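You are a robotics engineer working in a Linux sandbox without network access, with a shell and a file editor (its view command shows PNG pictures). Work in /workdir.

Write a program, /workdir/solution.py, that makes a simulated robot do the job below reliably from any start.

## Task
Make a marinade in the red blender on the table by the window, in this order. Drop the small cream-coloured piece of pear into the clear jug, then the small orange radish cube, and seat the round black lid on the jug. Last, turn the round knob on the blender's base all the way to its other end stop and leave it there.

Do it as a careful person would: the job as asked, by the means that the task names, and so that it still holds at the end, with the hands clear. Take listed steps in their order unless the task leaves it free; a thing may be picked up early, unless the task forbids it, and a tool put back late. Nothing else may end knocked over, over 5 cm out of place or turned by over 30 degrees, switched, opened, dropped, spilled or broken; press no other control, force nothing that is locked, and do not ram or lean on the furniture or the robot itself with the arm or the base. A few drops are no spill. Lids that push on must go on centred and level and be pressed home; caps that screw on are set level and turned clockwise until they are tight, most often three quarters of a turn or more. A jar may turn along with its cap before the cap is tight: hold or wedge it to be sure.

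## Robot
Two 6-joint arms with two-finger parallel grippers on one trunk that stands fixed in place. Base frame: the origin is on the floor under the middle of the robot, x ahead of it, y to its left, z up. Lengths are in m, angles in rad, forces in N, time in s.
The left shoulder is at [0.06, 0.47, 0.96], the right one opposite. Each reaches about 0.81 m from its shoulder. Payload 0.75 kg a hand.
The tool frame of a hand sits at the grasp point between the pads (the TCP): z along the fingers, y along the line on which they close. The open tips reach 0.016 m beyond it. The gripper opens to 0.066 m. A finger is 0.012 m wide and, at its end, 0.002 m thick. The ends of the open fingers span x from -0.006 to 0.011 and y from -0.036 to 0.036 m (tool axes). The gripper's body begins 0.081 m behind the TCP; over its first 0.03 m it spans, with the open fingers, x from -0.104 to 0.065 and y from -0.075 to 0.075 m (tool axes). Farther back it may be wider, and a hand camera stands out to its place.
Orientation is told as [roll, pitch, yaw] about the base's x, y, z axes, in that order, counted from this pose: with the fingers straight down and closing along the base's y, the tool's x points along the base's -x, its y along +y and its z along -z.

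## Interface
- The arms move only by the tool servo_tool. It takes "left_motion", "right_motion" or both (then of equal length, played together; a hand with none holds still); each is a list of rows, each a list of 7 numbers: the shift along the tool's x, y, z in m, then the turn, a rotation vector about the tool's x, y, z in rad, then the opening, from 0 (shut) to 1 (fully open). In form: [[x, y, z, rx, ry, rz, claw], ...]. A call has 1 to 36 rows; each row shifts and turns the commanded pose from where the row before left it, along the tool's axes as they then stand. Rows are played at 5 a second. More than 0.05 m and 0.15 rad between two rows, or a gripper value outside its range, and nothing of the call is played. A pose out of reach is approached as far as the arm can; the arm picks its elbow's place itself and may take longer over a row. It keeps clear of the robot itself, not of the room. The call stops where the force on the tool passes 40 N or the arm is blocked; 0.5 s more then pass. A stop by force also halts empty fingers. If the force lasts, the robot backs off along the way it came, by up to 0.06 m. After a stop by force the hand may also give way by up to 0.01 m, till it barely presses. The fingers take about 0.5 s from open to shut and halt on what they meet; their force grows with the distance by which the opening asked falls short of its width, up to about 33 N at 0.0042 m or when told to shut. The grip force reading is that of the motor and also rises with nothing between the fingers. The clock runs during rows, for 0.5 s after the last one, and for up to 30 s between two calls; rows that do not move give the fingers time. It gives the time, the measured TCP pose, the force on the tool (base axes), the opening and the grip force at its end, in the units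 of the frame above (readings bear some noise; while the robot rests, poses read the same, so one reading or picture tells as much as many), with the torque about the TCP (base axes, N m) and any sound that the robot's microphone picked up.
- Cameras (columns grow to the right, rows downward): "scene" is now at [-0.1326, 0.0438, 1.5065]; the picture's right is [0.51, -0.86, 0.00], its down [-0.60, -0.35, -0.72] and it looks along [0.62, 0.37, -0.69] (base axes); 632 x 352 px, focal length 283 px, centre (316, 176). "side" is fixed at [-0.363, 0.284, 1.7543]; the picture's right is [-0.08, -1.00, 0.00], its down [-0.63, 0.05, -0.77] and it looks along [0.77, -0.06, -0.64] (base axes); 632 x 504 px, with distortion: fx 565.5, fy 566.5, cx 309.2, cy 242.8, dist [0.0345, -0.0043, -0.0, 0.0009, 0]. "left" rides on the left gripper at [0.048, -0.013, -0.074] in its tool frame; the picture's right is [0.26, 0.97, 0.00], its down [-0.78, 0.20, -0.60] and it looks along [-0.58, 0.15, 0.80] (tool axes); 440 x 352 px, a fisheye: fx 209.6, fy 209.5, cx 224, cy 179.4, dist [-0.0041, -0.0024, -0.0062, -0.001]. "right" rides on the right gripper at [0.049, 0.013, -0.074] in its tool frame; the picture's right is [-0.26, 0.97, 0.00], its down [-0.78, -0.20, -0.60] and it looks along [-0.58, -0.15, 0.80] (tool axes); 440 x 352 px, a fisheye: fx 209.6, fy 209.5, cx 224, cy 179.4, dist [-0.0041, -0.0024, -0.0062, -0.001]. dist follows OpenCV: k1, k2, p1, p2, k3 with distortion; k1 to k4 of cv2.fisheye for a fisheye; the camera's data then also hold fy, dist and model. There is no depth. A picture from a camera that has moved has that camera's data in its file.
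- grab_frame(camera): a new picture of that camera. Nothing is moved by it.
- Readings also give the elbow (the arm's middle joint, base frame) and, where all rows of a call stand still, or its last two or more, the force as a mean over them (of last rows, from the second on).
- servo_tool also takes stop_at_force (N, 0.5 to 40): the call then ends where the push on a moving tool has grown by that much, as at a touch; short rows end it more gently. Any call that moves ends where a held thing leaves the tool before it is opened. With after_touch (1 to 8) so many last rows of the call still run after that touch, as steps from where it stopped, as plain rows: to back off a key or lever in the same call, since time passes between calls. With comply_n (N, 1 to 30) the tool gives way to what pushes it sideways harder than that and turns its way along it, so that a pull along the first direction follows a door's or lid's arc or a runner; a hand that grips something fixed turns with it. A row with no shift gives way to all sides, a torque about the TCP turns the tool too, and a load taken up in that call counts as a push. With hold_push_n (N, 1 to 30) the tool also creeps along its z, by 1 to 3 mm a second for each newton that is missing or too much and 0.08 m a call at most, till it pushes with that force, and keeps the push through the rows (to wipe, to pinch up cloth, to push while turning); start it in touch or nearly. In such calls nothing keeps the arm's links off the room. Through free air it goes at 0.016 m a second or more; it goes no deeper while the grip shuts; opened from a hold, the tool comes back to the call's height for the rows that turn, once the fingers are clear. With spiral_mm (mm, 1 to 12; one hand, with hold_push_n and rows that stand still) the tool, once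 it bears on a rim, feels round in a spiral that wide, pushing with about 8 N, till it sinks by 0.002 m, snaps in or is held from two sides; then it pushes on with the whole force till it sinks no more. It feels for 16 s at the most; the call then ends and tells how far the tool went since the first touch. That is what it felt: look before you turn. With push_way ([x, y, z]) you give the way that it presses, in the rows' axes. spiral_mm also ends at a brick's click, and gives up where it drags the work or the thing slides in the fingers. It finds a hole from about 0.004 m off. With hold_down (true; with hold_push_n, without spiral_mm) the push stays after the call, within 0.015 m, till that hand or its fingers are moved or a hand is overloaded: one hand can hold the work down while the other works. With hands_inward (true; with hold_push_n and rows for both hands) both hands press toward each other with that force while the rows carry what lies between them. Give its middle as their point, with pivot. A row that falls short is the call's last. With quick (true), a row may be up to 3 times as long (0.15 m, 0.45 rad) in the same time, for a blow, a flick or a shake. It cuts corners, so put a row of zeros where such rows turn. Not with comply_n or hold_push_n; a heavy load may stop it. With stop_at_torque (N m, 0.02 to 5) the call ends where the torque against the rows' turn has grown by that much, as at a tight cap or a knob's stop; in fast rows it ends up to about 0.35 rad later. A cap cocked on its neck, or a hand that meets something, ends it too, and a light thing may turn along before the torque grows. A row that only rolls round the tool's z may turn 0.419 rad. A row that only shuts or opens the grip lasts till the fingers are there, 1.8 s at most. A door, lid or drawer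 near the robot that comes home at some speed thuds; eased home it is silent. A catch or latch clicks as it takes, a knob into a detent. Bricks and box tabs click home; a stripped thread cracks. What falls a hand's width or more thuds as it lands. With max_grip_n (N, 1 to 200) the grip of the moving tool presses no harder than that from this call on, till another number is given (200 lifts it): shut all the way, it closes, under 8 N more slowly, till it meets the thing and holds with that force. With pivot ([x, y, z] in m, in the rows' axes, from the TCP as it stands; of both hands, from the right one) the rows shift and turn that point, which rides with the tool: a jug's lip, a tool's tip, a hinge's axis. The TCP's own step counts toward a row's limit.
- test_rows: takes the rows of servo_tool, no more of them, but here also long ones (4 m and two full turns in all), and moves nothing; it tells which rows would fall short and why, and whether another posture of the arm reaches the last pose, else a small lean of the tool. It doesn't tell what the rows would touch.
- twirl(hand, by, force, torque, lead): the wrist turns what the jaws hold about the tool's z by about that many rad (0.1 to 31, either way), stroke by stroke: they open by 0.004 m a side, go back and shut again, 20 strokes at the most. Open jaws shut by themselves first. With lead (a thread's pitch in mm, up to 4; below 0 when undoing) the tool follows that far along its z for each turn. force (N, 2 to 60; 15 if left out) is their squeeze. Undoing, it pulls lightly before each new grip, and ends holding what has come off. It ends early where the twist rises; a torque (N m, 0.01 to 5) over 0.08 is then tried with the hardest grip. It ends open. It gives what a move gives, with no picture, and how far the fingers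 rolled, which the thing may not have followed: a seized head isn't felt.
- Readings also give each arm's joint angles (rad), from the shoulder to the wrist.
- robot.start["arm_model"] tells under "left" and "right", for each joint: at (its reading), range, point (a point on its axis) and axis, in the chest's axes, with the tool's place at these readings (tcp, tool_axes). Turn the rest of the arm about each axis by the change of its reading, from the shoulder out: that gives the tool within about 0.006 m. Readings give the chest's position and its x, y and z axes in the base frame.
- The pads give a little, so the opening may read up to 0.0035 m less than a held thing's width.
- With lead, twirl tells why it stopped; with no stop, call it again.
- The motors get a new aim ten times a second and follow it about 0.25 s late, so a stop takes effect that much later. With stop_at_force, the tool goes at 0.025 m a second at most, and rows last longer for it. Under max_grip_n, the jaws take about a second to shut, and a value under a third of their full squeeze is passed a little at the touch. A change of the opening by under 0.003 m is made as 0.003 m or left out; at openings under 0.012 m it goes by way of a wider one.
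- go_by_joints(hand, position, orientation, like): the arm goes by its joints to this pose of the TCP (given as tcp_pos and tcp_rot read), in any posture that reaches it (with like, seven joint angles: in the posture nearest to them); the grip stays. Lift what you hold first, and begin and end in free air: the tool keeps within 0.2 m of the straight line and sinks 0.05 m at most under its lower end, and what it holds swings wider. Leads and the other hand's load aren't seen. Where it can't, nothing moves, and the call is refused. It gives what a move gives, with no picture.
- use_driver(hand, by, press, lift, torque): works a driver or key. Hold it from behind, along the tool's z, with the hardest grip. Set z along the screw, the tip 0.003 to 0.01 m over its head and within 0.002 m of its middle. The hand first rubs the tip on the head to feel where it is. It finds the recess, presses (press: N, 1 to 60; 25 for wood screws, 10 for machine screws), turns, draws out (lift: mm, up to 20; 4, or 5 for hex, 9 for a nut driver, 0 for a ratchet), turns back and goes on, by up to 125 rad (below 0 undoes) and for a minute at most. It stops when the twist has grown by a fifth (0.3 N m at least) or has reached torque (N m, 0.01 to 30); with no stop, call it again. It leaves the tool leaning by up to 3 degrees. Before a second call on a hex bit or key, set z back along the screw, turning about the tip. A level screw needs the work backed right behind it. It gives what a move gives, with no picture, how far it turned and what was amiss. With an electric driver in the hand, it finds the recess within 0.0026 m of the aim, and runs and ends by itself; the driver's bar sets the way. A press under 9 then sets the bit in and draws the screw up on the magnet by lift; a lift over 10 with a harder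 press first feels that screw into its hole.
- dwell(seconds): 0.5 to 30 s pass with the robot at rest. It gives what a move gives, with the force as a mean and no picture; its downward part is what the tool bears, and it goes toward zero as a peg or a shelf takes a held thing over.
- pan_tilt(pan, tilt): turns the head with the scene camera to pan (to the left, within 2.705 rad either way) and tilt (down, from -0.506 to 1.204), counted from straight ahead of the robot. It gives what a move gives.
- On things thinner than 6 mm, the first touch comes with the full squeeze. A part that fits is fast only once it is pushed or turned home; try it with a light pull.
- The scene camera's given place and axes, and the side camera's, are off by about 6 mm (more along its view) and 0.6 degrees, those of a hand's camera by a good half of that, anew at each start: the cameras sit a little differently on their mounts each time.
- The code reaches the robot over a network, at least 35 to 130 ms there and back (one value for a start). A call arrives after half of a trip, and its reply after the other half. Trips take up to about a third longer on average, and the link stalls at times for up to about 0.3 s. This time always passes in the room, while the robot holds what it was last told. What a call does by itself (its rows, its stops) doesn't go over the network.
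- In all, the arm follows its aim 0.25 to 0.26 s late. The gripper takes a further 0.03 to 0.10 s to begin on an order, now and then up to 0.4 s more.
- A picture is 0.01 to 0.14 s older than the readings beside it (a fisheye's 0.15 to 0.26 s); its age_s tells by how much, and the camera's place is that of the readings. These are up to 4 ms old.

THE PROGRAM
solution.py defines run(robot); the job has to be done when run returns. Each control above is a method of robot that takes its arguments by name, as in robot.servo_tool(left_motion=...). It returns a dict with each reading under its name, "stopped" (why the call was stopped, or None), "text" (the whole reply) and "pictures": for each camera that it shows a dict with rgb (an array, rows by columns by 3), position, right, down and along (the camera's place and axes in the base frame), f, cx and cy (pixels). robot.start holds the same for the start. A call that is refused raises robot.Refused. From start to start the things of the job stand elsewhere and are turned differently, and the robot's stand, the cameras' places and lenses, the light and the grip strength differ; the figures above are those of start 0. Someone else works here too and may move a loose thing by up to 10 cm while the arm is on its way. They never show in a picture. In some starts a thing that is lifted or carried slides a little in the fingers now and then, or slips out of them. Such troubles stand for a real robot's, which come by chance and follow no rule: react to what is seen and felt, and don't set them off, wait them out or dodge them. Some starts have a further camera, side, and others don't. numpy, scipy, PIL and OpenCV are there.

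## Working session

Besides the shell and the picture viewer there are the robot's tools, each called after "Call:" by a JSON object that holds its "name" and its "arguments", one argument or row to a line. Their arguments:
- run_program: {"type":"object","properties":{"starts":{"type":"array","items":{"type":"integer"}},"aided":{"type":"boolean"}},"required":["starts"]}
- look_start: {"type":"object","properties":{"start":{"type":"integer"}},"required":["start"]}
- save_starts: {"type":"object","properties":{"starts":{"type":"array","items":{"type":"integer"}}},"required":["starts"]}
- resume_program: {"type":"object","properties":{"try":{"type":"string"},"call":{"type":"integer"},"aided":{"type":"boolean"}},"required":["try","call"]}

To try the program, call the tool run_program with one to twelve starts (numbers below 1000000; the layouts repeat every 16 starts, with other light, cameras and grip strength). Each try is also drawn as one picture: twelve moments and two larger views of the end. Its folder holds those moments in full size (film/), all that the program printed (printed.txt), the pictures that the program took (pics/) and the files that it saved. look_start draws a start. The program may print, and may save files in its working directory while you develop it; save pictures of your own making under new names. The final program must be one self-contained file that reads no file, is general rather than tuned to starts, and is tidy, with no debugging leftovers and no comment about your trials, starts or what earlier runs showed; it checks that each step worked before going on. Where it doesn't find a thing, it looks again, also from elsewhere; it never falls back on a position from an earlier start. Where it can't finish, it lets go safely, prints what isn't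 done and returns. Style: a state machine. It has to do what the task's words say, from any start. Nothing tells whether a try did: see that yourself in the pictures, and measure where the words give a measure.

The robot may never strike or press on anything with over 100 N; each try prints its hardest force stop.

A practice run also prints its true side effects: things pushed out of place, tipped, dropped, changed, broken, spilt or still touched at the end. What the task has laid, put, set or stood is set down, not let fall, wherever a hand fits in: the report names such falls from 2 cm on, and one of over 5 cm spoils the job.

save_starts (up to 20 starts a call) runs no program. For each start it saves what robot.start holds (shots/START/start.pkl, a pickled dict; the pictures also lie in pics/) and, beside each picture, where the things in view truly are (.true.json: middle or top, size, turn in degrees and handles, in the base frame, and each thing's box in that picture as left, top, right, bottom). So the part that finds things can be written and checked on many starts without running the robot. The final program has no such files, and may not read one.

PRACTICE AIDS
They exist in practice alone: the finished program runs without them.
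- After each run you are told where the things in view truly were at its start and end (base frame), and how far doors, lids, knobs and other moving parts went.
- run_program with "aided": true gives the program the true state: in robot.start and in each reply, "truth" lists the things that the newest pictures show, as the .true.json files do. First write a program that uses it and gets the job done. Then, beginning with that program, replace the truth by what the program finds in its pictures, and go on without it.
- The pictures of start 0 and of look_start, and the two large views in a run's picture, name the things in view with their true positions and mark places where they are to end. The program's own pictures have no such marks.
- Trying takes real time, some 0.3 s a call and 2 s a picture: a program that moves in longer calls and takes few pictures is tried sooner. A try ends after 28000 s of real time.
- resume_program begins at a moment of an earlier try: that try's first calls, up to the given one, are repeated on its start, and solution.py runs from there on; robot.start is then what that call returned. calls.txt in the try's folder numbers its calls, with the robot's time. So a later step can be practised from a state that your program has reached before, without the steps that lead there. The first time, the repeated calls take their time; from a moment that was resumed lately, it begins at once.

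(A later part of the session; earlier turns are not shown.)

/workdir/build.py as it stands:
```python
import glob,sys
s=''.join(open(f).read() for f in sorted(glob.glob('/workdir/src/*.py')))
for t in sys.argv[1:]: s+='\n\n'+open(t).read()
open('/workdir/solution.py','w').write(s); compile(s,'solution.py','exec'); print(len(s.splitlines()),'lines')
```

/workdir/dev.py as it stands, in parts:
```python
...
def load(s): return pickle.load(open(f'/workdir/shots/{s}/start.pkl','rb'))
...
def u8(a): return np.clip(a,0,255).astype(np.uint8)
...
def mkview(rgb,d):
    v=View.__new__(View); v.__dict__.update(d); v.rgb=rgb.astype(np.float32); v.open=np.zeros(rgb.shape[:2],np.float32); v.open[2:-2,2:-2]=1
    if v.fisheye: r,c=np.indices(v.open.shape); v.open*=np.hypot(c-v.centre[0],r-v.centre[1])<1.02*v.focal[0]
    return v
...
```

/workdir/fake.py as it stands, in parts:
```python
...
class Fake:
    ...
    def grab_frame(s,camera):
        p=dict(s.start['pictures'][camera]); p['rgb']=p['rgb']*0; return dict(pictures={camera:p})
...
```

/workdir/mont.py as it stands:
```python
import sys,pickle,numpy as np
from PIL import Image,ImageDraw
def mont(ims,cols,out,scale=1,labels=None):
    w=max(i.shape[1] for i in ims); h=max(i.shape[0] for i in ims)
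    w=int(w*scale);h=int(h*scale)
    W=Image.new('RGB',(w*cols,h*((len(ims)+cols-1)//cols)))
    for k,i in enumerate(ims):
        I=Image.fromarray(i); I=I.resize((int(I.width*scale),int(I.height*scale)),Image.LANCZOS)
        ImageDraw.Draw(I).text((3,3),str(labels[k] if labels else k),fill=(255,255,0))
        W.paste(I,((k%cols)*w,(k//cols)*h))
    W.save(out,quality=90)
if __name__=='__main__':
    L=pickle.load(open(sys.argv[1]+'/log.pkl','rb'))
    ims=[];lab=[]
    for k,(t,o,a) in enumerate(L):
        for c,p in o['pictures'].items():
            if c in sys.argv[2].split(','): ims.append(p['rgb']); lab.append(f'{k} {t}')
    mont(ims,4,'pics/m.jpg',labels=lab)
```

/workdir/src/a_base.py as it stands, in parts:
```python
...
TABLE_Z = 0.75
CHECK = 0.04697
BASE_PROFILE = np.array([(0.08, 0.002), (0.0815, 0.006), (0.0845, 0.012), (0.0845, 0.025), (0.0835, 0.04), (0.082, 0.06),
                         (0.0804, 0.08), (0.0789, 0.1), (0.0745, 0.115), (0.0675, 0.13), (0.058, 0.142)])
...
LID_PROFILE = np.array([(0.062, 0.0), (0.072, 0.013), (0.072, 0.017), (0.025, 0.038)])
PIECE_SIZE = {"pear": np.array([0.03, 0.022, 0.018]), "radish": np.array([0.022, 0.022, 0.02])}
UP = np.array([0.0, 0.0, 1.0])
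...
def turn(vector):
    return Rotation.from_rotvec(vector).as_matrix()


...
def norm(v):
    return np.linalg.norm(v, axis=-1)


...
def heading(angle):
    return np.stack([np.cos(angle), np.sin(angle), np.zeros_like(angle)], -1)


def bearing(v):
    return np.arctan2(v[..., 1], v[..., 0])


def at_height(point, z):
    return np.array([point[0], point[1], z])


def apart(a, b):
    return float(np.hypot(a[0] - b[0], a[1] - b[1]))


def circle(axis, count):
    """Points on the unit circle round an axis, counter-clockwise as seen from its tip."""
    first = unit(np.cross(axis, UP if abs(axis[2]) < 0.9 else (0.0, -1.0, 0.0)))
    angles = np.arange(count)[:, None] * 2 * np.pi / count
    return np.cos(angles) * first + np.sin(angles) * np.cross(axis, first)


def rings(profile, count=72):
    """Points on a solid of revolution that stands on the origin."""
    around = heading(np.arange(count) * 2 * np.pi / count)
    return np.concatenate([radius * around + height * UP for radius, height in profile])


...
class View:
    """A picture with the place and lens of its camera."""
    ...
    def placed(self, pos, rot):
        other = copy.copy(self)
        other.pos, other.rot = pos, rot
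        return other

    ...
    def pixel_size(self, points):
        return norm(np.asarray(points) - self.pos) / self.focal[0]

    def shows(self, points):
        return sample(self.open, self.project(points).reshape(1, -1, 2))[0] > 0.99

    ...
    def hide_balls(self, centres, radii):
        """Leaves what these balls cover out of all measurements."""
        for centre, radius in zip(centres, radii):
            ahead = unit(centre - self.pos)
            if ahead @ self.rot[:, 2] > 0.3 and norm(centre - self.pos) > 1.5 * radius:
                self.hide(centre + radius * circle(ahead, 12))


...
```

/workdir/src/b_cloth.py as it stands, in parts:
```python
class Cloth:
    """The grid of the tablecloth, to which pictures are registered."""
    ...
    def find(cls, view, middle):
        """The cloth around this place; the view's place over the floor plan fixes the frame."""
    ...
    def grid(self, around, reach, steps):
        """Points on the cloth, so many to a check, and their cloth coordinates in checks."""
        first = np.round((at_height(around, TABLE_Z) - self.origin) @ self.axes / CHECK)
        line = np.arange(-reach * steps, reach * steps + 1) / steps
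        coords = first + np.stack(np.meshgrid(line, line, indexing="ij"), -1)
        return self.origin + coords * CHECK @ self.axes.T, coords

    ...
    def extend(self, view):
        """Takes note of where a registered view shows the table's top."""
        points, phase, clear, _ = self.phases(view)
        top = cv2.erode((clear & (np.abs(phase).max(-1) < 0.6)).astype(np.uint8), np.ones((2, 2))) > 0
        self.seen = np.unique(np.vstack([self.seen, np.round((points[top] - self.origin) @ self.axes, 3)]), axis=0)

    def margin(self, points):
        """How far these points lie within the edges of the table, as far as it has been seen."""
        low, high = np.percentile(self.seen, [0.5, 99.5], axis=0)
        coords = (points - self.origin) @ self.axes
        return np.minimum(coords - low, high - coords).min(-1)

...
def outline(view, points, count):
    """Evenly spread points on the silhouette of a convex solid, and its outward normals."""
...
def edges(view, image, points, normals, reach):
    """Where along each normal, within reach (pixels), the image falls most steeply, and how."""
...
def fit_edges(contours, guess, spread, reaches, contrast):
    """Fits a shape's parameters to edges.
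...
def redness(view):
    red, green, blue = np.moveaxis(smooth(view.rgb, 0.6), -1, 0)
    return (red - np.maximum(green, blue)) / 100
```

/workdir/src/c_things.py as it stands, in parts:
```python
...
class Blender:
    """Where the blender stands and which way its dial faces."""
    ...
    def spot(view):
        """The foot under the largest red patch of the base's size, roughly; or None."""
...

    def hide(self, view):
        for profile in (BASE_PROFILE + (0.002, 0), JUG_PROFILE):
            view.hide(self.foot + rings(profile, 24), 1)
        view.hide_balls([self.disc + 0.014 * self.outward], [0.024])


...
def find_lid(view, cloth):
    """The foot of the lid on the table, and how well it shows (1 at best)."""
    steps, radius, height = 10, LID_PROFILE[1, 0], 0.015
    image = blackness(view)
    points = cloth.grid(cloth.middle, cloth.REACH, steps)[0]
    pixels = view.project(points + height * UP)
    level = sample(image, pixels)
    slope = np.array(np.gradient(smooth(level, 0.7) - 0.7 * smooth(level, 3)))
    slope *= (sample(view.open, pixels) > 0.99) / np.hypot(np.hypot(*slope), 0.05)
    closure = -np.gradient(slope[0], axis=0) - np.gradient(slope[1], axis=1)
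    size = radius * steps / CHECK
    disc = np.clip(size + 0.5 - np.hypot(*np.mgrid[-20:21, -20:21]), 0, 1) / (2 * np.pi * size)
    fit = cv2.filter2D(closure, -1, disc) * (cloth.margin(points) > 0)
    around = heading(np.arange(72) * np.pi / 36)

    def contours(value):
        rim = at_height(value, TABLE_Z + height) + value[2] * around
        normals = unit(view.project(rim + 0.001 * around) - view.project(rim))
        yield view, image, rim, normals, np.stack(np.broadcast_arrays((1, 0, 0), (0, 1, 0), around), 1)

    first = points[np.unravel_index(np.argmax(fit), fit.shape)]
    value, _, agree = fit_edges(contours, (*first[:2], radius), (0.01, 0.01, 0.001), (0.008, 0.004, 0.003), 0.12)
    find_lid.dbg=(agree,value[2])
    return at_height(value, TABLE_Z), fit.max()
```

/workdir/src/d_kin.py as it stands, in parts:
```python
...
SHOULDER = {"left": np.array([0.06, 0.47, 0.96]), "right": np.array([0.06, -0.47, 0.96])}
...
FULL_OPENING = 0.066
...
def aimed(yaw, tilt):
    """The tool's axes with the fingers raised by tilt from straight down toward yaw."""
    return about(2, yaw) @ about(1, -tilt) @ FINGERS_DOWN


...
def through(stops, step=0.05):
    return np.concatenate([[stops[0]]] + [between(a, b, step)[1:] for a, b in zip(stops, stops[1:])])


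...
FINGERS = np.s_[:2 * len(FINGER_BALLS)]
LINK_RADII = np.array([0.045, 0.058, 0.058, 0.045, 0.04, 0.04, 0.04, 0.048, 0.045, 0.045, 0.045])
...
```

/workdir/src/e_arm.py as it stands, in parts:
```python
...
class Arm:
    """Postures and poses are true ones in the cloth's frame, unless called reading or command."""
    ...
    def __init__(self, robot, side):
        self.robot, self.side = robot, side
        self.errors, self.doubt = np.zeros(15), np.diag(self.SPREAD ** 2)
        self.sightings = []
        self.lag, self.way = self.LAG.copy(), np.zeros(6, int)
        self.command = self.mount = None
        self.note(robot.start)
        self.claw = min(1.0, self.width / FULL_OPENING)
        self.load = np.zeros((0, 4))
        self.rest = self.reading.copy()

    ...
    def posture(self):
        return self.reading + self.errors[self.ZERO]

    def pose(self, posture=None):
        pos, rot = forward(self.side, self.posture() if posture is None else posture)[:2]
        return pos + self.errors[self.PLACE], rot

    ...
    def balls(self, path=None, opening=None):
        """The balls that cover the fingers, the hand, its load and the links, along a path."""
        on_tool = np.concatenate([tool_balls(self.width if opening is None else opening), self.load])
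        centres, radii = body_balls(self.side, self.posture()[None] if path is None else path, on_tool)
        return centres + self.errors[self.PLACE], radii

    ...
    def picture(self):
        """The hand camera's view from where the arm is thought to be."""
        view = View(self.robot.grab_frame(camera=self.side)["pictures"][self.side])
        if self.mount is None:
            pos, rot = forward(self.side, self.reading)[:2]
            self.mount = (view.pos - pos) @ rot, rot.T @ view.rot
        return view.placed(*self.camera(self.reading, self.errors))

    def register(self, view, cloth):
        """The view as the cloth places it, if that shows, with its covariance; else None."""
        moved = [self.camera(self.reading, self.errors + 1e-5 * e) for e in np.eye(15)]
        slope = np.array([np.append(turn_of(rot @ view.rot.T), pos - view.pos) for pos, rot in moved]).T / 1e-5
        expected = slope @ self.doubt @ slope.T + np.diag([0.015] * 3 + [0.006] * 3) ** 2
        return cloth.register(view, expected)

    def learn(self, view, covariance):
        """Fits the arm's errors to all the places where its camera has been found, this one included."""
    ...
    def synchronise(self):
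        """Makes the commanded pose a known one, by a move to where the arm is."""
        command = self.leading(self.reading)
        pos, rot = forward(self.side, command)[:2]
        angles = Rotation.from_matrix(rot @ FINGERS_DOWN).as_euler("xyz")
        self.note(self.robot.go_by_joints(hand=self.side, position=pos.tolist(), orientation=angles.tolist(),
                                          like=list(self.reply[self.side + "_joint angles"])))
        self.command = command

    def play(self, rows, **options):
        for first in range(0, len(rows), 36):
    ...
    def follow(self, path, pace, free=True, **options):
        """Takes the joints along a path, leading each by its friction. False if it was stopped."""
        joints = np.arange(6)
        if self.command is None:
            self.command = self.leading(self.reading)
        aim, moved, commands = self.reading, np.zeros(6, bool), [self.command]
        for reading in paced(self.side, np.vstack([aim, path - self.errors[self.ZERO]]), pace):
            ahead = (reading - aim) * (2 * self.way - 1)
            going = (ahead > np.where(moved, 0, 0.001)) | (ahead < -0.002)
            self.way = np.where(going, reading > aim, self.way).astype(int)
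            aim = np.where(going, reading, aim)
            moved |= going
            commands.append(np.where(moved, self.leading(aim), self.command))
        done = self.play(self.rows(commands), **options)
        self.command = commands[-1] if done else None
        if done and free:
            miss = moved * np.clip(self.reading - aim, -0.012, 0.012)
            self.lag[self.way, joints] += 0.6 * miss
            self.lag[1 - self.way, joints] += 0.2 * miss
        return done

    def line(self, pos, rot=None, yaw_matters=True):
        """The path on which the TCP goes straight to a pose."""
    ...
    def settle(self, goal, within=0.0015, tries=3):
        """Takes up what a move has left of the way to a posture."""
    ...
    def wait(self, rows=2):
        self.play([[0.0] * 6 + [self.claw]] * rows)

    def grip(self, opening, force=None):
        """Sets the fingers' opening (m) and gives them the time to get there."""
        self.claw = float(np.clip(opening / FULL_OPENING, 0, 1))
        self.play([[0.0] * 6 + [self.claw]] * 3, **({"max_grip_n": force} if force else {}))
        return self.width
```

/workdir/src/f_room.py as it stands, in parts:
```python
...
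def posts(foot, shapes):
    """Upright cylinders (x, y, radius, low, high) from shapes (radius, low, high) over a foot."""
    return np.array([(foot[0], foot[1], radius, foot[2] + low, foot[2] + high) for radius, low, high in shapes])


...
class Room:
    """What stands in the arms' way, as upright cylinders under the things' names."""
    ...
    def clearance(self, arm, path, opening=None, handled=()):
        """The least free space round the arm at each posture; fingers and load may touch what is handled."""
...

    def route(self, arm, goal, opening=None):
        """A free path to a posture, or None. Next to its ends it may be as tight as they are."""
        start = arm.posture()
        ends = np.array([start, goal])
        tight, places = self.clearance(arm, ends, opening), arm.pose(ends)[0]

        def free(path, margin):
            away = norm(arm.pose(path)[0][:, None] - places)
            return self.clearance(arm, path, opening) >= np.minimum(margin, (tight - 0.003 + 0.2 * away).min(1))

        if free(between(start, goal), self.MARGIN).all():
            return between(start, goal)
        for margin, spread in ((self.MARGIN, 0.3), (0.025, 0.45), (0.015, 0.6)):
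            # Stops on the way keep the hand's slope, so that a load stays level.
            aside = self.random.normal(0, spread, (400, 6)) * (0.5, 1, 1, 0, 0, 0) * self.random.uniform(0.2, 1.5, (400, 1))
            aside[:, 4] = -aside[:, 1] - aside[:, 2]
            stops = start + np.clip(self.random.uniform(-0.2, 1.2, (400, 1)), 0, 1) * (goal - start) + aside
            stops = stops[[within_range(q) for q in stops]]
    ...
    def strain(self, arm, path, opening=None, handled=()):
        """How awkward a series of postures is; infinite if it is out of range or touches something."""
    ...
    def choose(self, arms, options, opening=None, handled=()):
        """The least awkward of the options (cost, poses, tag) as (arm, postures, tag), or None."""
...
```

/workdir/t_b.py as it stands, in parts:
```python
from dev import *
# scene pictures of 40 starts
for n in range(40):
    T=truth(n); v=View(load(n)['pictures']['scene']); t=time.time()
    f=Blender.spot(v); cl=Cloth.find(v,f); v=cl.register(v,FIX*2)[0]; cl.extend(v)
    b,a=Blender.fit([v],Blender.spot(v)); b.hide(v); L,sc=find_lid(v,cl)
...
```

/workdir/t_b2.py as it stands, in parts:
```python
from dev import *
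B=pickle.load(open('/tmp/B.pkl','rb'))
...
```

```bash
cd /workdir
python3 - <<'E'
s=open('src/c_things.py').read()
s=s.replace('''    first = points[np.unravel_index(np.argmax(fit), fit.shape)]
    value, _, agree = fit_edges(contours, (*first[:2], radius), (0.01, 0.01, 0.001), (0.008, 0.004, 0.003), 0.12)
    find_lid.dbg=(agree,value[2])
    return at_height(value, TABLE_Z), fit.max()
''','''    peaks = fit == cv2.dilate(fit, np.ones((7, 7)))
    fits = [fit_edges(contours, (*first[:2], radius), (0.01, 0.01, 0.001), (0.008, 0.004, 0.003), 0.12)
            for first in points[peaks][np.argsort(-fit[peaks])[:3]]]
    value, _, agree = max(fits, key=lambda result: result[2])
    return at_height(value, TABLE_Z), agree * np.sqrt(view.shows(at_height(value, TABLE_Z + height) + radius * around).mean())
''')
s=s.replace('''    def hide(self, view):
        for profile''','''    def agreement(self, view):
        """How much of the base's outline the view shows where it should be, in pixels."""
        points, normals = outline(view, self.foot + rings(BASE_PROFILE), 100)
        strength = edges(view, redness(view), points, normals, 0.008 / view.pixel_size(self.foot))[1]
        return np.sum(strength > 0.1)

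    def hide(self, view):
        for profile''').replace("shows where it should be, in pixels.","shows where it should be, in per cent.")
open('src/c_things.py','w').write(s)

s=open('src/f_room.py').read()
s=s.replace('''    def route(self, arm, goal, opening=None):
        """A free path to a posture, or None. Next to its ends it may be as tight as they are."""
        start = arm.posture()
        ends = np.array([start, goal])
        tight, places = self.clearance(arm, ends, opening), arm.pose(ends)[0]

        def free(path, margin):
            away = norm(arm.pose(path)[0][:, None] - places)
            return self.clearance(arm, path, opening) >= np.minimum(margin, (tight - 0.003 + 0.2 * away).min(1))
''','''    def route(self, arm, goal, allowed=None):
        """A free path to a posture, or None. Next to its ends it may be as tight as they are.

        allowed tells of places whether the TCP may pass there.
        """
        start = arm.posture()
        ends = np.array([start, goal])
        tight, places = self.clearance(arm, ends), arm.pose(ends)[0]

        def free(path, margin):
            passed = arm.pose(path)[0]
            needed = np.minimum(margin, (tight - 0.003 + 0.2 * norm(passed[:, None] - places)).min(1))
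            return (self.clearance(arm, path) >= needed) & (allowed(passed) if allowed else True)
''')
open('src/f_room.py','w').write(s)

s=open('src/e_arm.py').read()
s=s.replace('''        self.command = self.mount = None
''','''        self.command = self.mount = None
        self.in_step = False
''').replace('''        self.command = command

''','''        self.command, self.in_step = command, True

''').replace('''        self.command = commands[-1] if done else None
''','''        self.command, self.in_step = (commands[-1], self.in_step) if done else (None, False)
''')
open('src/e_arm.py','w').write(s)
E
cat > src/g_poses.py <<'E'


def blender_posts(blender):
    foot, front, side = blender.foot, heading(blender.facing), heading(blender.facing + np.pi / 2)
    return {"base": posts(foot, [(0.086, 0, 0.075), (0.08, 0, 0.11), (0.07, 0, 0.135), (0.058, 0, 0.22)]),
            "dial": posts(foot + 0.092 * front, [(0.018, 0.068, 0.102)]),
            "jug": posts(foot, [(0.063, 0.22, 0.28), (0.069, 0.28, 0.355)]),
            "handle": np.concatenate([posts(foot + reach * side, [(0.02, 0.215, 0.34)]) for reach in (0.08, 0.104)])}


def lid_posts(foot):
    return posts(foot, [(0.073, 0, 0.018), (0.05, 0, 0.025), (0.026, 0, 0.04)])


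# ---------------------------------------------------------------------------------------------
# Ways to hold the hand, as options (cost, poses, tag) for Room.choose
# ---------------------------------------------------------------------------------------------
PINCH = np.array([0.0025, 0.0, 0.009])
LOW_CORNER = np.array([0.011, 0.0, 0.016])
HIGH_CORNER = np.array([-0.006, 0.0, 0.016])
LENS = np.array([0.048, 0.0, -0.074])
KNOB_GRIP = 0.029 * UP


def looks_down(target, distances, yaws):
    """The camera sees the target as nearly from above as may be; earlier distances are preferred."""
    for (rank, distance), yaw, tilt, lead in itertools.product(
            enumerate(distances), yaws, np.radians([-20, -10, 0, 10, 20, 30]), np.radians([10, 22])):
        rot = aimed(yaw, tilt)
        sight = rot @ (-np.sin(lead), 0.0, np.cos(lead))
        yield 2 * (tilt + lead) ** 2 - 0.5 * lead + 0.15 * rank, [(target - distance * sight - rot @ LENS, rot)], None


def looks_across(arm, target):
    """The camera sees the target from the side, with the table behind it."""
    inward = 1 if arm.side == "right" else -1
    for distance, height, tilt, swing in itertools.product(
            (0.28, 0.35, 0.45, 0.55, 0.7), (0.06, 0.12), np.radians([20, 35, 50]), np.radians([-15, 0, 15, 30])):
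        yaw = bearing(target - SHOULDER[arm.side]) + inward * swing
        yield 3 * distance + 0.5 * tilt - 0.3 * swing, [(target - distance * heading(yaw) + height * UP, aimed(yaw, tilt))], None


def piece_grasps(kind, centre, yaw):
    for quarter, skew, tilt in itertools.product(range(4), np.radians([0, 15, -15, 30, -30]),
                                                 np.radians([0, 15, -15, 30, -30, 45, 55])):
        rot = aimed(yaw + quarter * np.pi / 2 + skew, tilt)
        pos = at_height(centre - rot @ PINCH, TABLE_Z + 0.004 - min((rot @ LOW_CORNER)[2], (rot @ HIGH_CORNER)[2]))
        cost = 0.8 * abs(tilt) + 3 * abs(skew) + 0.3 * (kind == "pear" and quarter % 2)
        yield cost, [(pos - 0.06 * rot[:, 2], rot), (pos, rot)], None


def poses_over(arm, point, held, tilts, lifts, swings=(0, 15, -15, 30, -30)):
    """A point of the tool (held) at these heights over a point, the fingers pointing away from the shoulder."""
    for tilt, swing in itertools.product(tilts, np.radians(swings)):
        rot = aimed(bearing(point - SHOULDER[arm.side]) + swing, tilt)
        yield 0.3 * abs(tilt) + abs(swing), [(point + lift * UP - rot @ held, rot) for lift in lifts], tilt


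def lid_grasps(arm, foot, tilts):
    return poses_over(arm, foot + KNOB_GRIP, LOW_CORNER, tilts, (0.06, 0), (0, 15, -15, 30, -30, 50, -50))


def dial_strokes(blender):
    """The fingers come from above at a slant, and swing with the dial round its axis."""
    point, axis = blender.disc + 0.004 * blender.outward, -blender.outward
    for slant, sweep, middle, back in itertools.product(
            np.radians([25, 35, 45, 55]), np.radians([70, 48, 36]), np.radians([0, 20, -20]), (0.05, 0.025)):
        level = aimed(blender.facing + np.pi, np.pi / 2 - blender.DIAL_RISE - slant)
        turned = [turn((middle + share * sweep) * axis) @ level for share in (-0.5, -0.25, 0, 0.25, 0.5)]
        poses = [(point - rot @ HIGH_CORNER, rot) for rot in turned]
        before, after = ((pos - back * rot[:, 2] + (0.05 - back) * UP, rot) for pos, rot in (poses[0], poses[-1]))
        yield 0.6 * slant - 0.5 * sweep + 0.5 * abs(middle) - 4 * back, [before] + poses + [after], sweep
E
cat > src/h_job.py <<'E'


# ---------------------------------------------------------------------------------------------
# The workplace: what is known of it, and the ways to look and move in it
# ---------------------------------------------------------------------------------------------
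class Trouble(Exception):
    """A step didn't work."""


class Workplace:
    HEAD_DOUBT = np.diag([0.017] * 3 + [0.011] * 3) ** 2

    def __init__(self, robot):
        self.robot = robot
        self.arms = [Arm(robot, side) for side in SHOULDER]
        self.room = Room(self.arms)
        self.cloth = self.blender = self.head = None
        self.recent = []

    def other(self, arm):
        return self.arms[arm is self.arms[0]]

    def place_blender(self, blender):
        self.blender = blender
        self.room.things.update(blender_posts(blender))

    # -- looking ------------------------------------------------------------------------------
    def without_arms(self, view, holder=None):
        for arm in self.arms:
            centres, radii = arm.balls()
            part = FINGERS if arm is holder else np.r_[:len(radii) - len(LINK_RADII) - len(arm.load), -len(LINK_RADII):0]
            view.hide_balls(centres[0, part], radii[part])
        return view

    def overview(self):
        """A picture of the scene camera, placed by the cloth once that has been found."""
        view = View(self.robot.grab_frame(camera="scene")["pictures"]["scene"])
        return self.without_arms(view.placed(*self.head) if self.head else view)

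    def look(self, arm):
        """A picture of a hand's camera; where it shows the cloth, the arm learns from it."""
        arm.wait(1)
        view = self.without_arms(arm.picture(), arm)
        fit = arm.register(view, self.cloth)
        if fit is None:
            return view
        view, covariance = fit
        if len(arm.sightings) < 2:
            # The checks are all alike, so the blender has to tell which is which.
            shifted = [view.placed(view.pos + self.cloth.axes @ shift * CHECK, view.rot)
                       for shift in itertools.product((0, -1, 1), repeat=2)]
            view = max(shifted, key=lambda other: self.blender.agreement(other) + 12 * (other is shifted[0]))
        arm.learn(view, covariance)
        self.cloth.extend(view)
        return view

    def look_down(self, arms, target, distances, yaws=np.radians(np.arange(0, 360, 30))):
        """A view of the target from above, by whichever arm does it best; None if none can."""
        choice = self.room.choose(arms, looks_down(target, distances, yaws))
        if choice is None:
            return None
        self.go(choice[0], choice[1][0])
        return self.look(choice[0])

    def calibrate(self, arm):
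        """Looks at the cloth with the wrist rolled in different ways, if the arm hasn't yet; gives the views."""
        views = []
        spots = self.spots()
        front = self.blender.foot + 0.2 * heading(self.blender.facing)
        cost = (norm(spots - front) + 2 * np.maximum(0, 0.08 - self.cloth.margin(spots))
                + 3 * np.maximum(0, norm(spots - SHOULDER[arm.side]) - 0.58))
        spots = spots[np.argsort(cost)[:12]]
        for roll in np.radians([0, 80, -80, 40, -40]):
            if len(arm.sightings) >= 3:
                break
            choice = self.room.choose([arm], [
                (cost + 0.1 * rank, poses, tag) for rank, spot in enumerate(spots) for cost, poses, tag
                in looks_down(spot, (0.28, 0.22), [bearing(spot - SHOULDER[arm.side]) + roll])])
            if choice:
                self.go(arm, choice[1][0])
                views.append(self.look(arm))
        if not arm.sightings:
            raise Trouble(f"the {arm.side} hand's camera doesn't make out the cloth")
        return views

    def spots(self, spacing=1):
        """Places on the table round the blender."""
        points = self.cloth.grid(self.blender.foot, self.cloth.REACH, 1)[0][::spacing, ::spacing].reshape(-1, 3)
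        return points[(self.cloth.margin(points) > 0) & (norm(points - self.blender.foot) > 0.13)]

    def update_blender(self, views):
        """Finds the blender anew, which may have been moved."""
        for foot, reach in [(self.blender.foot, 0.01)] + [(Blender.spot(view), 0.04) for view in views]:
            if foot is not None:
                blender, agree = Blender.fit(views, foot, self.blender.facing, reach)
                if agree > 0.33:
                    return self.place_blender(blender)
        raise Trouble("the blender doesn't show")

    # -- moving -------------------------------------------------------------------------------
    def go(self, arm, goal, carrying=False):
        """Takes the arm to a posture by a free way, which with a load leads over the table if it can."""
        path = None
        if carrying:
            least = min(0.04, self.cloth.margin(arm.pose(np.array([arm.posture(), goal]))[0]).min() - 0.005)
            path = self.room.route(arm, goal, lambda places: self.cloth.margin(places) > least)
        if path is None:
            path = self.room.route(arm, goal)
        if path is None:
            raise Trouble(f"the {arm.side} arm finds no free way")
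        if not arm.in_step:
            arm.synchronise()
        if not (arm.follow(path, arm.FAST) and arm.settle(goal)):
            raise Trouble(f"the {arm.side} arm was stopped: {arm.reply['stopped']}")

    def slide(self, arm, pos, rot=None, pace=Arm.SLOW, free=True):
        """Takes the TCP straight to a pose; if the way is not free, it presses as it falls short."""
        path = arm.line(pos, rot)
        if not (arm.follow(path, pace, free) and (not free or arm.settle(path[-1]))):
            raise Trouble(f"the {arm.side} hand was stopped: {arm.reply['stopped']}")

    def park(self, arm):
        """Folds the arm as it was at first, turned away from the blender if that is near."""
        outward = np.array([1 if arm.side == "left" else -1, 0, 0, 0, 0, 0])
        choices = arm.rest + np.array([0, 0.4, -0.4, 0.8, 1.2])[:, None] * outward
        room = norm(arm.pose(choices)[0] - self.blender.mouth)
        goal = choices[np.argmax(np.minimum(room, 0.27))]
        if norm(goal - arm.posture()) > 0.2:
            self.go(arm, goal)


# ---------------------------------------------------------------------------------------------
# The job
# ---------------------------------------------------------------------------------------------
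class Job(Workplace):
    """Each state is a method that returns the next state."""

    PIECE_OPENING = 0.052
    LID_TILTS = np.radians(np.arange(25, 70, 5))
    SEATED = -0.013 * UP

    def __init__(self, robot):
        super().__init__(robot)
        self.todo = ["pear", "radish", "lid", "dial"]
        self.arm = self.piece = self.lid = self.held = self.tilt = None
        self.views = []

    def run(self):
        state = self.survey
        while state:
            print(state.__name__, self.arms[0].reply['time'], self.arms[1].reply['time'])
            state = state()

    def carriers(self):
        """The arms that reach over the jug."""
        return [arm for arm in self.arms if self.room.choose([arm], self.drops(arm))]

    def drops(self, arm):
        for lift in (0.02, 0.03, 0.045):
            for cost, poses, tag in poses_over(arm, self.blender.mouth, PINCH, np.radians(np.arange(20, 80, 10)), [lift]):
                yield cost + 10 * lift, poses, tag

    def place_lid(self, foot):
        self.lid = foot
        self.room.things["lid"] = lid_posts(foot)

    def bare(self, view):
        """The view without the blender and the lid."""
        view = copy.copy(view)
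        view.open = view.open.copy()
        self.blender.hide(view)
        if self.lid is not None:
            view.hide(self.lid + rings(LID_PROFILE, 24), 1)
        return view

    # -- the survey ---------------------------------------------------------------------------
    def survey(self):
        view = self.overview()
        foot = Blender.spot(view)
        self.cloth = Cloth.find(view, foot)
        view = self.cloth.register(view, self.HEAD_DOUBT)[0]
        self.head = view.pos, view.rot
        self.cloth.extend(view)
        blender, agree = Blender.fit([view], Blender.spot(view), reach=0.04)
        self.place_blender(blender)
        foot, agree = find_lid(self.bare(view), self.cloth)
        if agree > 0.35:
            self.place_lid(foot)
        self.views = [view]
        return self.find_piece

    # -- the pieces ---------------------------------------------------------------------------
    def find_piece(self):
        kind, arms = self.todo[0], self.carriers()
        arms.sort(key=lambda arm: apart(self.blender.foot, SHOULDER[arm.side]))
        self.park(self.other(arms[0]))
        self.views += self.calibrate(arms[0])
        leads = [match for view in self.views for match in find_piece(self.bare(view), self.cloth, kind) if match[0] > 0.4]
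        if kind == "pear":
            score, centre, _ = max((match for view in self.views for match in find_piece(self.bare(view), self.cloth, "radish")),
                                   key=lambda match: match[0])
            if score > 0.55:
                self.room.things["radish"] = posts(at_height(centre, TABLE_Z), [(0.016, 0, 0.02)])
        else:
            self.room.things.pop("radish", None)
        self.views = []
        spots = list(self.spots(3))
        for _ in range(20):
            if leads:
                target = max(leads, key=lambda match: match[0])[1]
            elif spots:
                target = min(spots, key=lambda spot: norm(spot - arms[0].pose()[0]))
            else:
                break
            view = self.look_down(arms, target, (0.2, 0.25, 0.16))
            leads = [lead for lead in leads if apart(lead[1], target) > 0.03]
            spots = [spot for spot in spots if apart(spot, target) > 0.08]
            if view is not None:
                self.views.append(view)
                matches = [match for match in find_piece(self.bare(view), self.cloth, kind, target + 0.003 * UP) if match[0] > 0.55]
                print(kind, target, [(round(m[0], 2), m[1]) for m in matches], view.registered)
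                if matches and apart(matches[0][1], target) < 0.015:
                    self.piece = matches[0]
                    return self.pick_piece
                leads += matches
        raise Trouble(f"the {kind} doesn't show")

    def pick_piece(self):
        kind = self.todo[0]
        _, centre, yaw = self.piece
        arms = self.carriers()
        options = list(piece_grasps(kind, centre, yaw))
        choice = (self.room.choose([arm for arm in arms if arm.sightings], options, self.PIECE_OPENING, ["table"])
                  or self.room.choose(arms, options, self.PIECE_OPENING, ["table"]))
        if choice is None:
            raise Trouble(f"no hand gets at the {kind}")
        arm, path, _ = choice
        self.arm = arm
        self.park(self.other(arm))
        self.calibrate(arm)
        pos, rot = arm.pose(path[1])
        arm.grip(self.PIECE_OPENING)
        self.go(arm, path[0])
        view = self.look(arm)
        match = find_piece(self.bare(view), self.cloth, kind, centre)[0]
        print('standoff', round(match[0], 2), (match[1] - centre) * 1000, view.registered, 'tilt', np.degrees(np.arccos(-rot[2, 2])))
        if match[0] > 0.55 and apart(match[1], centre) > 0.012:
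            self.views = [view]
            return self.find_piece
        self.slide(arm, pos, rot)
        width = arm.grip(0, 5)
        print('width', width, arm.reply[arm.side + '_grip_force'], (arm.pose()[0] - pos) * 1000)
        self.slide(arm, *arm.pose(path[0]))
        if not 0.014 < arm.width < 0.038:
            arm.grip(FULL_OPENING)
            return self.find_piece
        return self.drop_piece

    def drop_piece(self):
        arm = self.arm
        self.update_blender([self.overview()])
        choice = self.room.choose([arm], self.drops(arm))
        self.go(arm, choice[1][0], carrying=True)
        print('over jug', arm.width, np.degrees(choice[2]), arm.pose()[0] - self.blender.mouth)
        self.overview()
        arm.grip(0.045, 200)
        print(arm.reply['text'])
        self.overview()
        self.todo.pop(0)
        return self.find_piece if self.todo[0] in PIECE_SIZE else self.find_lid

    # -- the lid ------------------------------------------------------------------------------
    def find_lid(self):
        arm = min(self.arms, key=lambda arm: apart(self.lid, SHOULDER[arm.side]))
        self.park(self.other(arm))
        arm.grip(FULL_OPENING)
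        self.calibrate(arm)
        target = self.lid
        for _ in range(4):
            view = self.look_down([arm], target + 0.015 * UP, (0.2, 0.24, 0.17))
            self.blender.hide(view)
            foot, agree = find_lid(view, self.cloth)
            print('lid', foot, agree, view.registered)
            self.place_lid(foot)
            if agree > 0.5 and apart(foot, target) < 0.025:
                return self.pick_lid
            target = foot
        raise Trouble("the lid doesn't show")

    def seatings(self, arm, tilts):
        return poses_over(arm, self.blender.mouth + KNOB_GRIP, LOW_CORNER, tilts, (0.03, -0.02))

    def pick_lid(self):
        choices = []
        for arm, tilt in itertools.product(self.arms, self.LID_TILTS):
            seating = self.room.choose([arm], self.seatings(arm, [tilt]), 0.05, ["jug"])
            grasp = seating and self.room.choose([arm], lid_grasps(arm, self.lid, [tilt]), FULL_OPENING, ["lid"])
            if grasp:
                cost = (self.room.strain(arm, seating[1], 0.05, ["jug"]) + self.room.strain(arm, grasp[1], FULL_OPENING, ["lid"])
                        + 0.5 * tilt + 0.3 * (not arm.sightings))
                choices.append((cost, grasp))
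        print([(round(c, 2), g[0].side, round(np.degrees(g[2]))) for c, g in choices])
        if not choices:
            raise Trouble("relay")
        arm, path, self.tilt = min(choices, key=lambda choice: choice[0])[1]
        self.arm = arm
        self.park(self.other(arm))
        self.calibrate(arm)
        pos, rot = arm.pose(path[1])
        arm.grip(FULL_OPENING)
        self.go(arm, path[0])
        self.look(arm)
        self.overview()
        self.slide(arm, pos + 0.006 * UP, rot)
        self.slide(arm, pos - 0.004 * UP, rot, arm.CREEP, free=False)
        print('touch', (arm.pose()[0] - pos) * 1000, arm.reply[arm.side + '_force'])
        width = arm.grip(0, 200)
        print('width', width, (arm.pose()[0] - pos) * 1000, arm.reply[arm.side + '_force'])
        if not 0.044 < width < 0.054:
            arm.grip(FULL_OPENING)
            self.slide(arm, *arm.pose(path[0]))
            return self.find_lid
        pos, rot = arm.pose()
        self.held = (self.lid - pos) @ rot * (1, 0, 1)
        flange = [(0.058 * point + 0.012 * UP) @ rot for point in circle(UP, 12)]
        arm.load = np.array([(*(self.held + point), 0.016) for point in flange])
        del self.room.things["lid"]
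        self.slide(arm, *arm.pose(path[0]))
        self.look(arm)
        return self.seat_lid

    def seat_lid(self):
        arm, watcher = self.arm, self.other(self.arm)
        self.update_blender([self.overview()])
        choice = self.room.choose([arm], poses_over(arm, self.blender.mouth, self.held, [self.tilt], (0.03, 0.01, -0.015)), None, ["jug"])
        self.go(arm, choice[1][0], carrying=True)
        watch = self.room.choose([watcher], looks_across(watcher, self.blender.mouth))
        self.go(watcher, watch[1][0])
        self.slide(arm, *arm.pose(choice[1][1]))
        self.look(watcher), self.overview(), self.look(arm)
        pos, rot = arm.pose(choice[1][2])
        self.slide(arm, pos, rot, arm.CREEP, free=False)
        print('down', (arm.pose()[0] - pos) * 1000, arm.reply[arm.side + '_force'], arm.reply['text'][-200:])
        self.slide(arm, pos - 0.012 * UP, rot, arm.CREEP, free=False)
        print('pressed', (arm.pose()[0] - pos) * 1000, arm.reply[arm.side + '_force'])
        self.look(watcher), self.overview()
        arm.grip(FULL_OPENING)
        arm.load = np.zeros((0, 4))
        self.place_lid(self.blender.mouth + self.SEATED)
        self.slide(arm, *arm.pose(choice[1][0]))
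        self.park(arm)
        self.look(watcher), self.overview()
        self.todo.pop(0)
        return self.turn_dial

    # -- the dial -----------------------------------------------------------------------------
    def turn_dial(self):
        for arm in self.arms:
            self.park(arm)
        self.update_blender([self.overview()])
        arm, path, sweep = self.room.choose(self.arms, dial_strokes(self.blender), 0.05, ["dial", "base"])
        self.calibrate(arm)
        arm.grip(0.05)
        self.go(arm, path[0])
        self.update_blender([self.look(arm), self.overview()])
        arm, path, sweep = self.room.choose([arm], dial_strokes(self.blender), 0.05, ["dial", "base"])
        print('dial', arm.side, np.degrees(sweep), np.degrees(np.arccos(-arm.pose(path[3])[1][:, 2] @ self.blender.outward)), path.round(2))
        self.go(arm, path[0])
        self.slide(arm, *arm.pose(path[1]))
        for stroke in range(int(np.ceil(2.35 / sweep))):
            if stroke:
                arm.follow(through(path[5:0:-1]), arm.SLOW)
                arm.settle(path[1])
            print('width', arm.grip(0, 12), (arm.pose()[0] - arm.pose(path[1])[0]) * 1000)
            done = arm.follow(through(path[1:6]), arm.SLOW, free=False)
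            print('stroke', done, arm.width, (arm.posture() - path[5]).round(3), arm.reply['text'][-900:])
            arm.grip(0.05)
            self.look(arm)
        self.slide(arm, *arm.pose(path[6]))
        self.look(arm)
        self.park(arm)
        self.todo.pop(0)


def run(robot):
    Job(robot).run()
E
cat > exp/log.py <<'E'
import pickle, time, traceback, inspect
np.set_printoptions(precision=4,suppress=True,linewidth=200)
LOG=[]
def _wrap(name):
    f=getattr(Workplace,name)
    def g(self,*a,**k):
        v=f(self,*a,**k); fr=[x.function for x in inspect.stack()[1:5]]
        tr=getattr(self.robot,'_truth',None)
        LOG.append(dict(tag=(a[0].side if a else 'scene')+' '+fr[0],stack=fr,rgb=v.rgb.astype(np.uint8),open=v.open>0.5,view={k:x for k,x in v.__dict__.items() if k not in('rgb','open')},
            truth=tr,arms={r.side:(r.pose(),r.width) for r in self.arms},blender=self.blender and (self.blender.foot,self.blender.facing),held=getattr(self,'held',None),arm=self.arm and self.arm.side,time=max(r.reply['time'] for r in self.arms)))
        return v
    setattr(Workplace,name,g)
_wrap('look'); _wrap('overview')
class Spy:
    def __init__(s,r): s.r=r; s.start=r.start; s.Refused=r.Refused; s._truth=r.start.get('truth')
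    def __getattr__(s,n):
        f=getattr(s.r,n)
        def g(**k):
            o=f(**k)
            if n=='grab_frame': s._truth=o.get('truth')
            if o.get('stopped'): print('   !! stopped',n,o['stopped'],o.get('time'))
            for l in o.get('text','').splitlines():
                if 'sound' in l.lower() or 'heard' in l.lower(): print('   ~',o.get('time'),l)
            return o
        return g
def run(robot):
    job=Job(Spy(robot))
    try: job.run()
    except Exception: traceback.print_exc(); print(traceback.format_exc())
    finally:
        print('cpu %.0f'%time.process_time(),[(a.side,(a.errors*1000).round(0).astype(int).tolist()) for a in job.arms])
        pickle.dump((LOG,job.cloth.__dict__),open('log.pkl','wb'))
E
python3 build.py exp/log.py
```

```text
1471 lines
```

Call:
{"name": "run_program", "arguments": {
  "starts": [0],
  "aided": true
}}

```text
start 0: the program ran to its end; ended at 40 s after 24 calls; force stops 0; side effects: pear is still touched; picture: runs/009_start0/film.png
truly, at the start (base frame, m): pear piece middle [0.291, 0.122, 0.759], turned -16.0 degrees; blender jug middle [0.511, 0.121, 1.003], turned -85.0 degrees; radish cube middle [0.362, 0.113, 0.76], turned 23.0 degrees; blender lid middle [0.354, 0.336, 0.769], turned 72.0 degrees; blender speed dial middle [0.416, 0.137, 0.835], turned to 0.0 degrees (shut 0.0, open 120.0)
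truly, at the end (base frame, m): pear piece middle [0.292, 0.121, 0.82], turned -16.0 degrees; blender jug middle [0.511, 0.121, 1.003], turned -85.0 degrees; radish cube middle [0.362, 0.113, 0.76], turned 23.0 degrees; blender lid middle [0.354, 0.336, 0.769], turned 72.0 degrees; blender speed dial middle [0.416, 0.137, 0.835], turned to 0.0 degrees (shut 0.0, open 120.0); blender middle [0.508, 0.146, 0.825], turned -85.0 degrees; blender drive middle [0.508, 0.146, 0.896], turned to 0.0 degrees (shut 0.0, open 180.0)
truly, parts that move: blender speed dial turns from 0 (shut) to 120 (open) degrees: 0 at the start, 0 to 0 on the way, 0 at the end; blender drive turns from 0 (shut) to 180 (open) degrees: 0 at the start, 0 to 0 on the way, 0 at the end
survey 0.0 0.0
find_piece 0.0 0.0
pear [0.2922 0.1267 0.759 ] [(np.float32(0.85), array([0.2898, 0.1241, 0.759 ])), (np.float32(0.85), array([0.2898, 0.1241, 0.759 ]))] True
pick_piece 24.9 0.0
standoff 0.84 [0.5068 0.3962 0.    ] True tilt 0.0
width 0.022 2.6 [-2.5196  0.2349 -1.3372]
drop_piece 40.3 0.0
Traceback (most recent call last):
  File "solution.py", line 1467, in run
    try: job.run()
         ~~~~~~~^^
  File "solution.py", line 1203, in run
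    state = state()
  File "solution.py", line 1312, in drop_piece
    self.update_blender([self.overview()])
    ~~~~~~~~~~~~~~~~~~~^^^^^^^^^^^^^^^^^^^
  File "solution.py", line 1149, in update_blender
    raise Trouble("the blender doesn't show")
<run_path>.Trouble: the blender doesn't show
Traceback (most recent call last):
  File "solution.py", line 1467, in run
    try: job.run()
         ~~~~~~~^^
  File "solution.py", line 1203, in run
    state = state()
  File "solution.py", line 1312, in drop_piece
    self.update_blender([self.overview()])
    ~~~~~~~~~~~~~~~~~~~^^^^^^^^^^^^^^^^^^^
  File "solution.py", line 1149, in update_blender
    raise Trouble("the blender doesn't show")
<run_path>.Trouble: the blender doesn't show

cpu 6 [('left', [3, -3, -3, -9, -26, -65, -7, 1, 0, -2, 2, 3, 1, -5, -1]), ('right', [0, 0, 0, 0, 0, 0, 0, 0, 0, 0, 0, 0, 0, 0, 0])]
```

View /workdir/runs/009_start0/film.png

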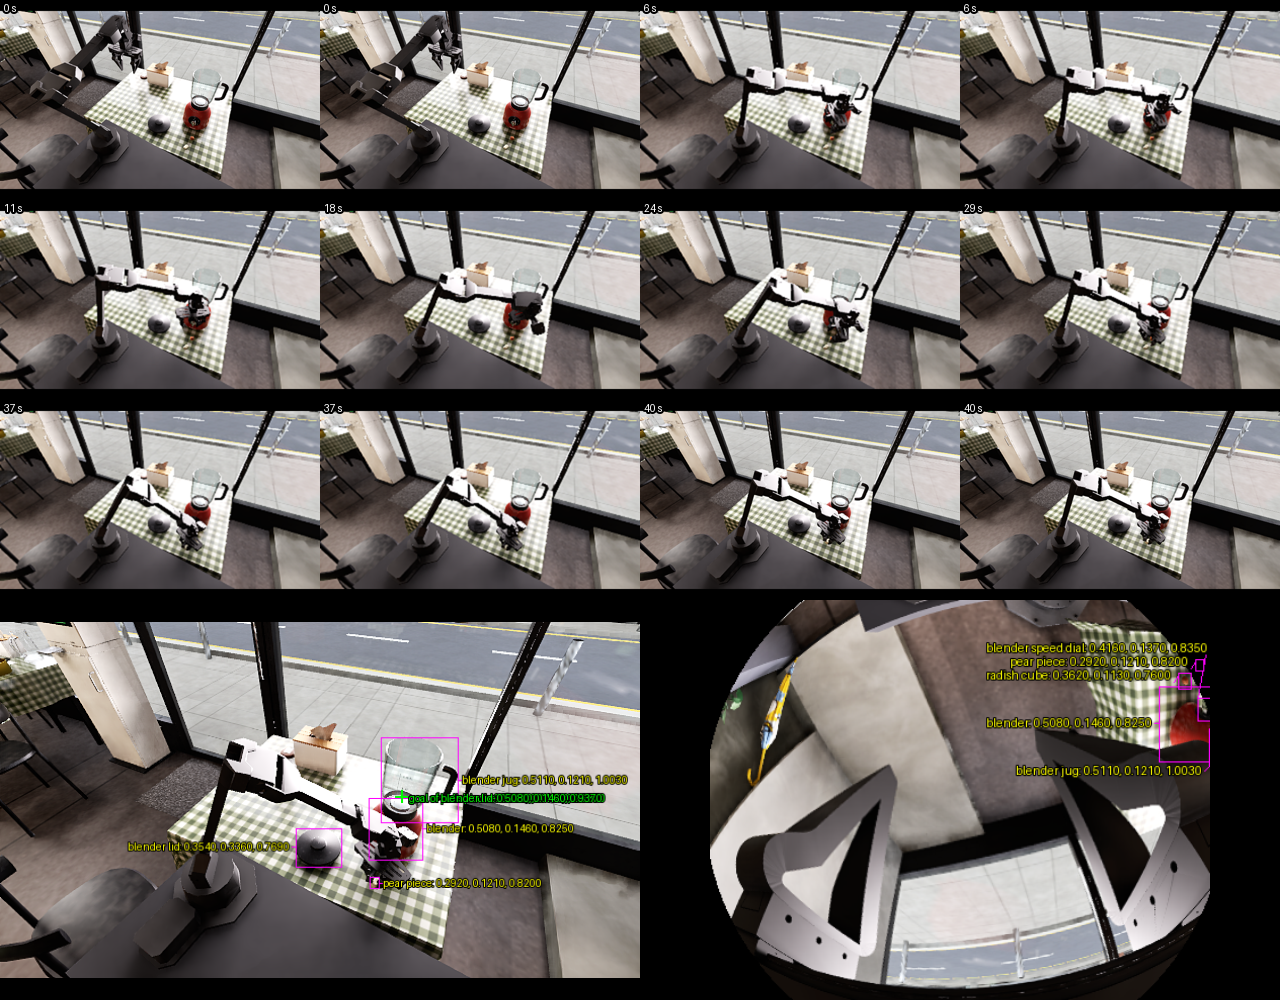

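```bash
cd /workdir && cat >> dev.py <<'E'
def joblog(r):
    L,c=pickle.load(open(f'/workdir/runs/{r}/log.pkl','rb')); cl=Cloth.__new__(Cloth); cl.__dict__.update(c)
    for e in L: e['v']=mkview(e['rgb'],e['view']); e['v'].open=e['open'].astype(np.float32)
    return L,cl
def masked(v): return u8(v.rgb*(0.55+0.45*v.open[...,None])+(1-v.open[...,None])*(0,0,50))
E
cat > show.py <<'E'
from dev import *
L,cl=joblog(sys.argv[1]); sel=[int(a) for a in sys.argv[2:]] or range(len(L))
mont([masked(L[k]['v'])[:,:440] if L[k]['v'].fisheye else masked(L[k]['v'])[:,110:550] for k in sel],4,'pics/m.jpg',labels=['%d %s %s t%.0f'%(k,L[k]['tag'],L[k]['v'].registered,L[k]['time']) for k in sel])
E
python3 show.py 009_start0
```

```text
(no output)
```

View /workdir/pics/m.jpg

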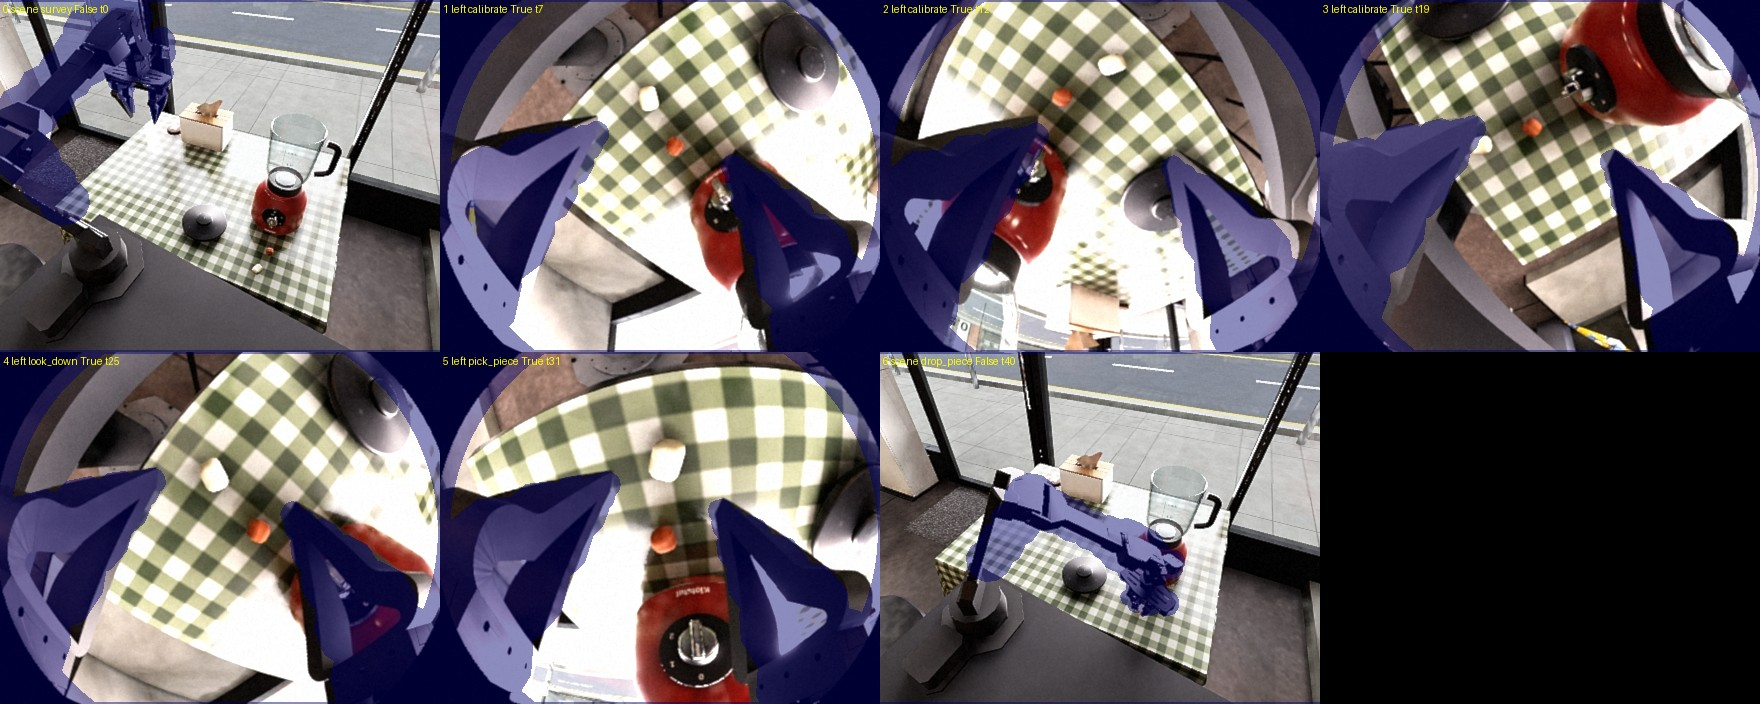

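```bash
cd /workdir && python3 - <<'E'
s=open('src/h_job.py').read()
s=s.replace('''        """Finds the blender anew, which may have been moved."""
''','''        """Finds the blender anew, which may have been moved, unless the arms hide it."""
        views = [view for view in views if view.shows(self.blender.foot + rings(BASE_PROFILE, 12)).mean() > 0.6]
        if not views:
            return
''')
s=s.replace('''        arm = self.arm
        self.update_blender([self.overview()])
        choice = self.room.choose([arm], self.drops(arm))
        self.go(arm, choice[1][0], carrying=True)
''','''        arm = self.arm
        for _ in range(3):
            choice = self.room.choose([arm], self.drops(arm))
            self.go(arm, choice[1][0], carrying=True)
            mouth = self.blender.mouth
            self.update_blender([self.overview()])
            if apart(mouth, self.blender.mouth) < 0.01:
                break
''').replace('''arm.pose()[0] - self.blender.mouth)
        self.overview()
''','''arm.pose()[0] - self.blender.mouth)
''').replace('''        print(arm.reply['text'])
''','')
open('src/h_job.py','w').write(s)
E
python3 build.py exp/log.py
```

```text
1476 lines
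```

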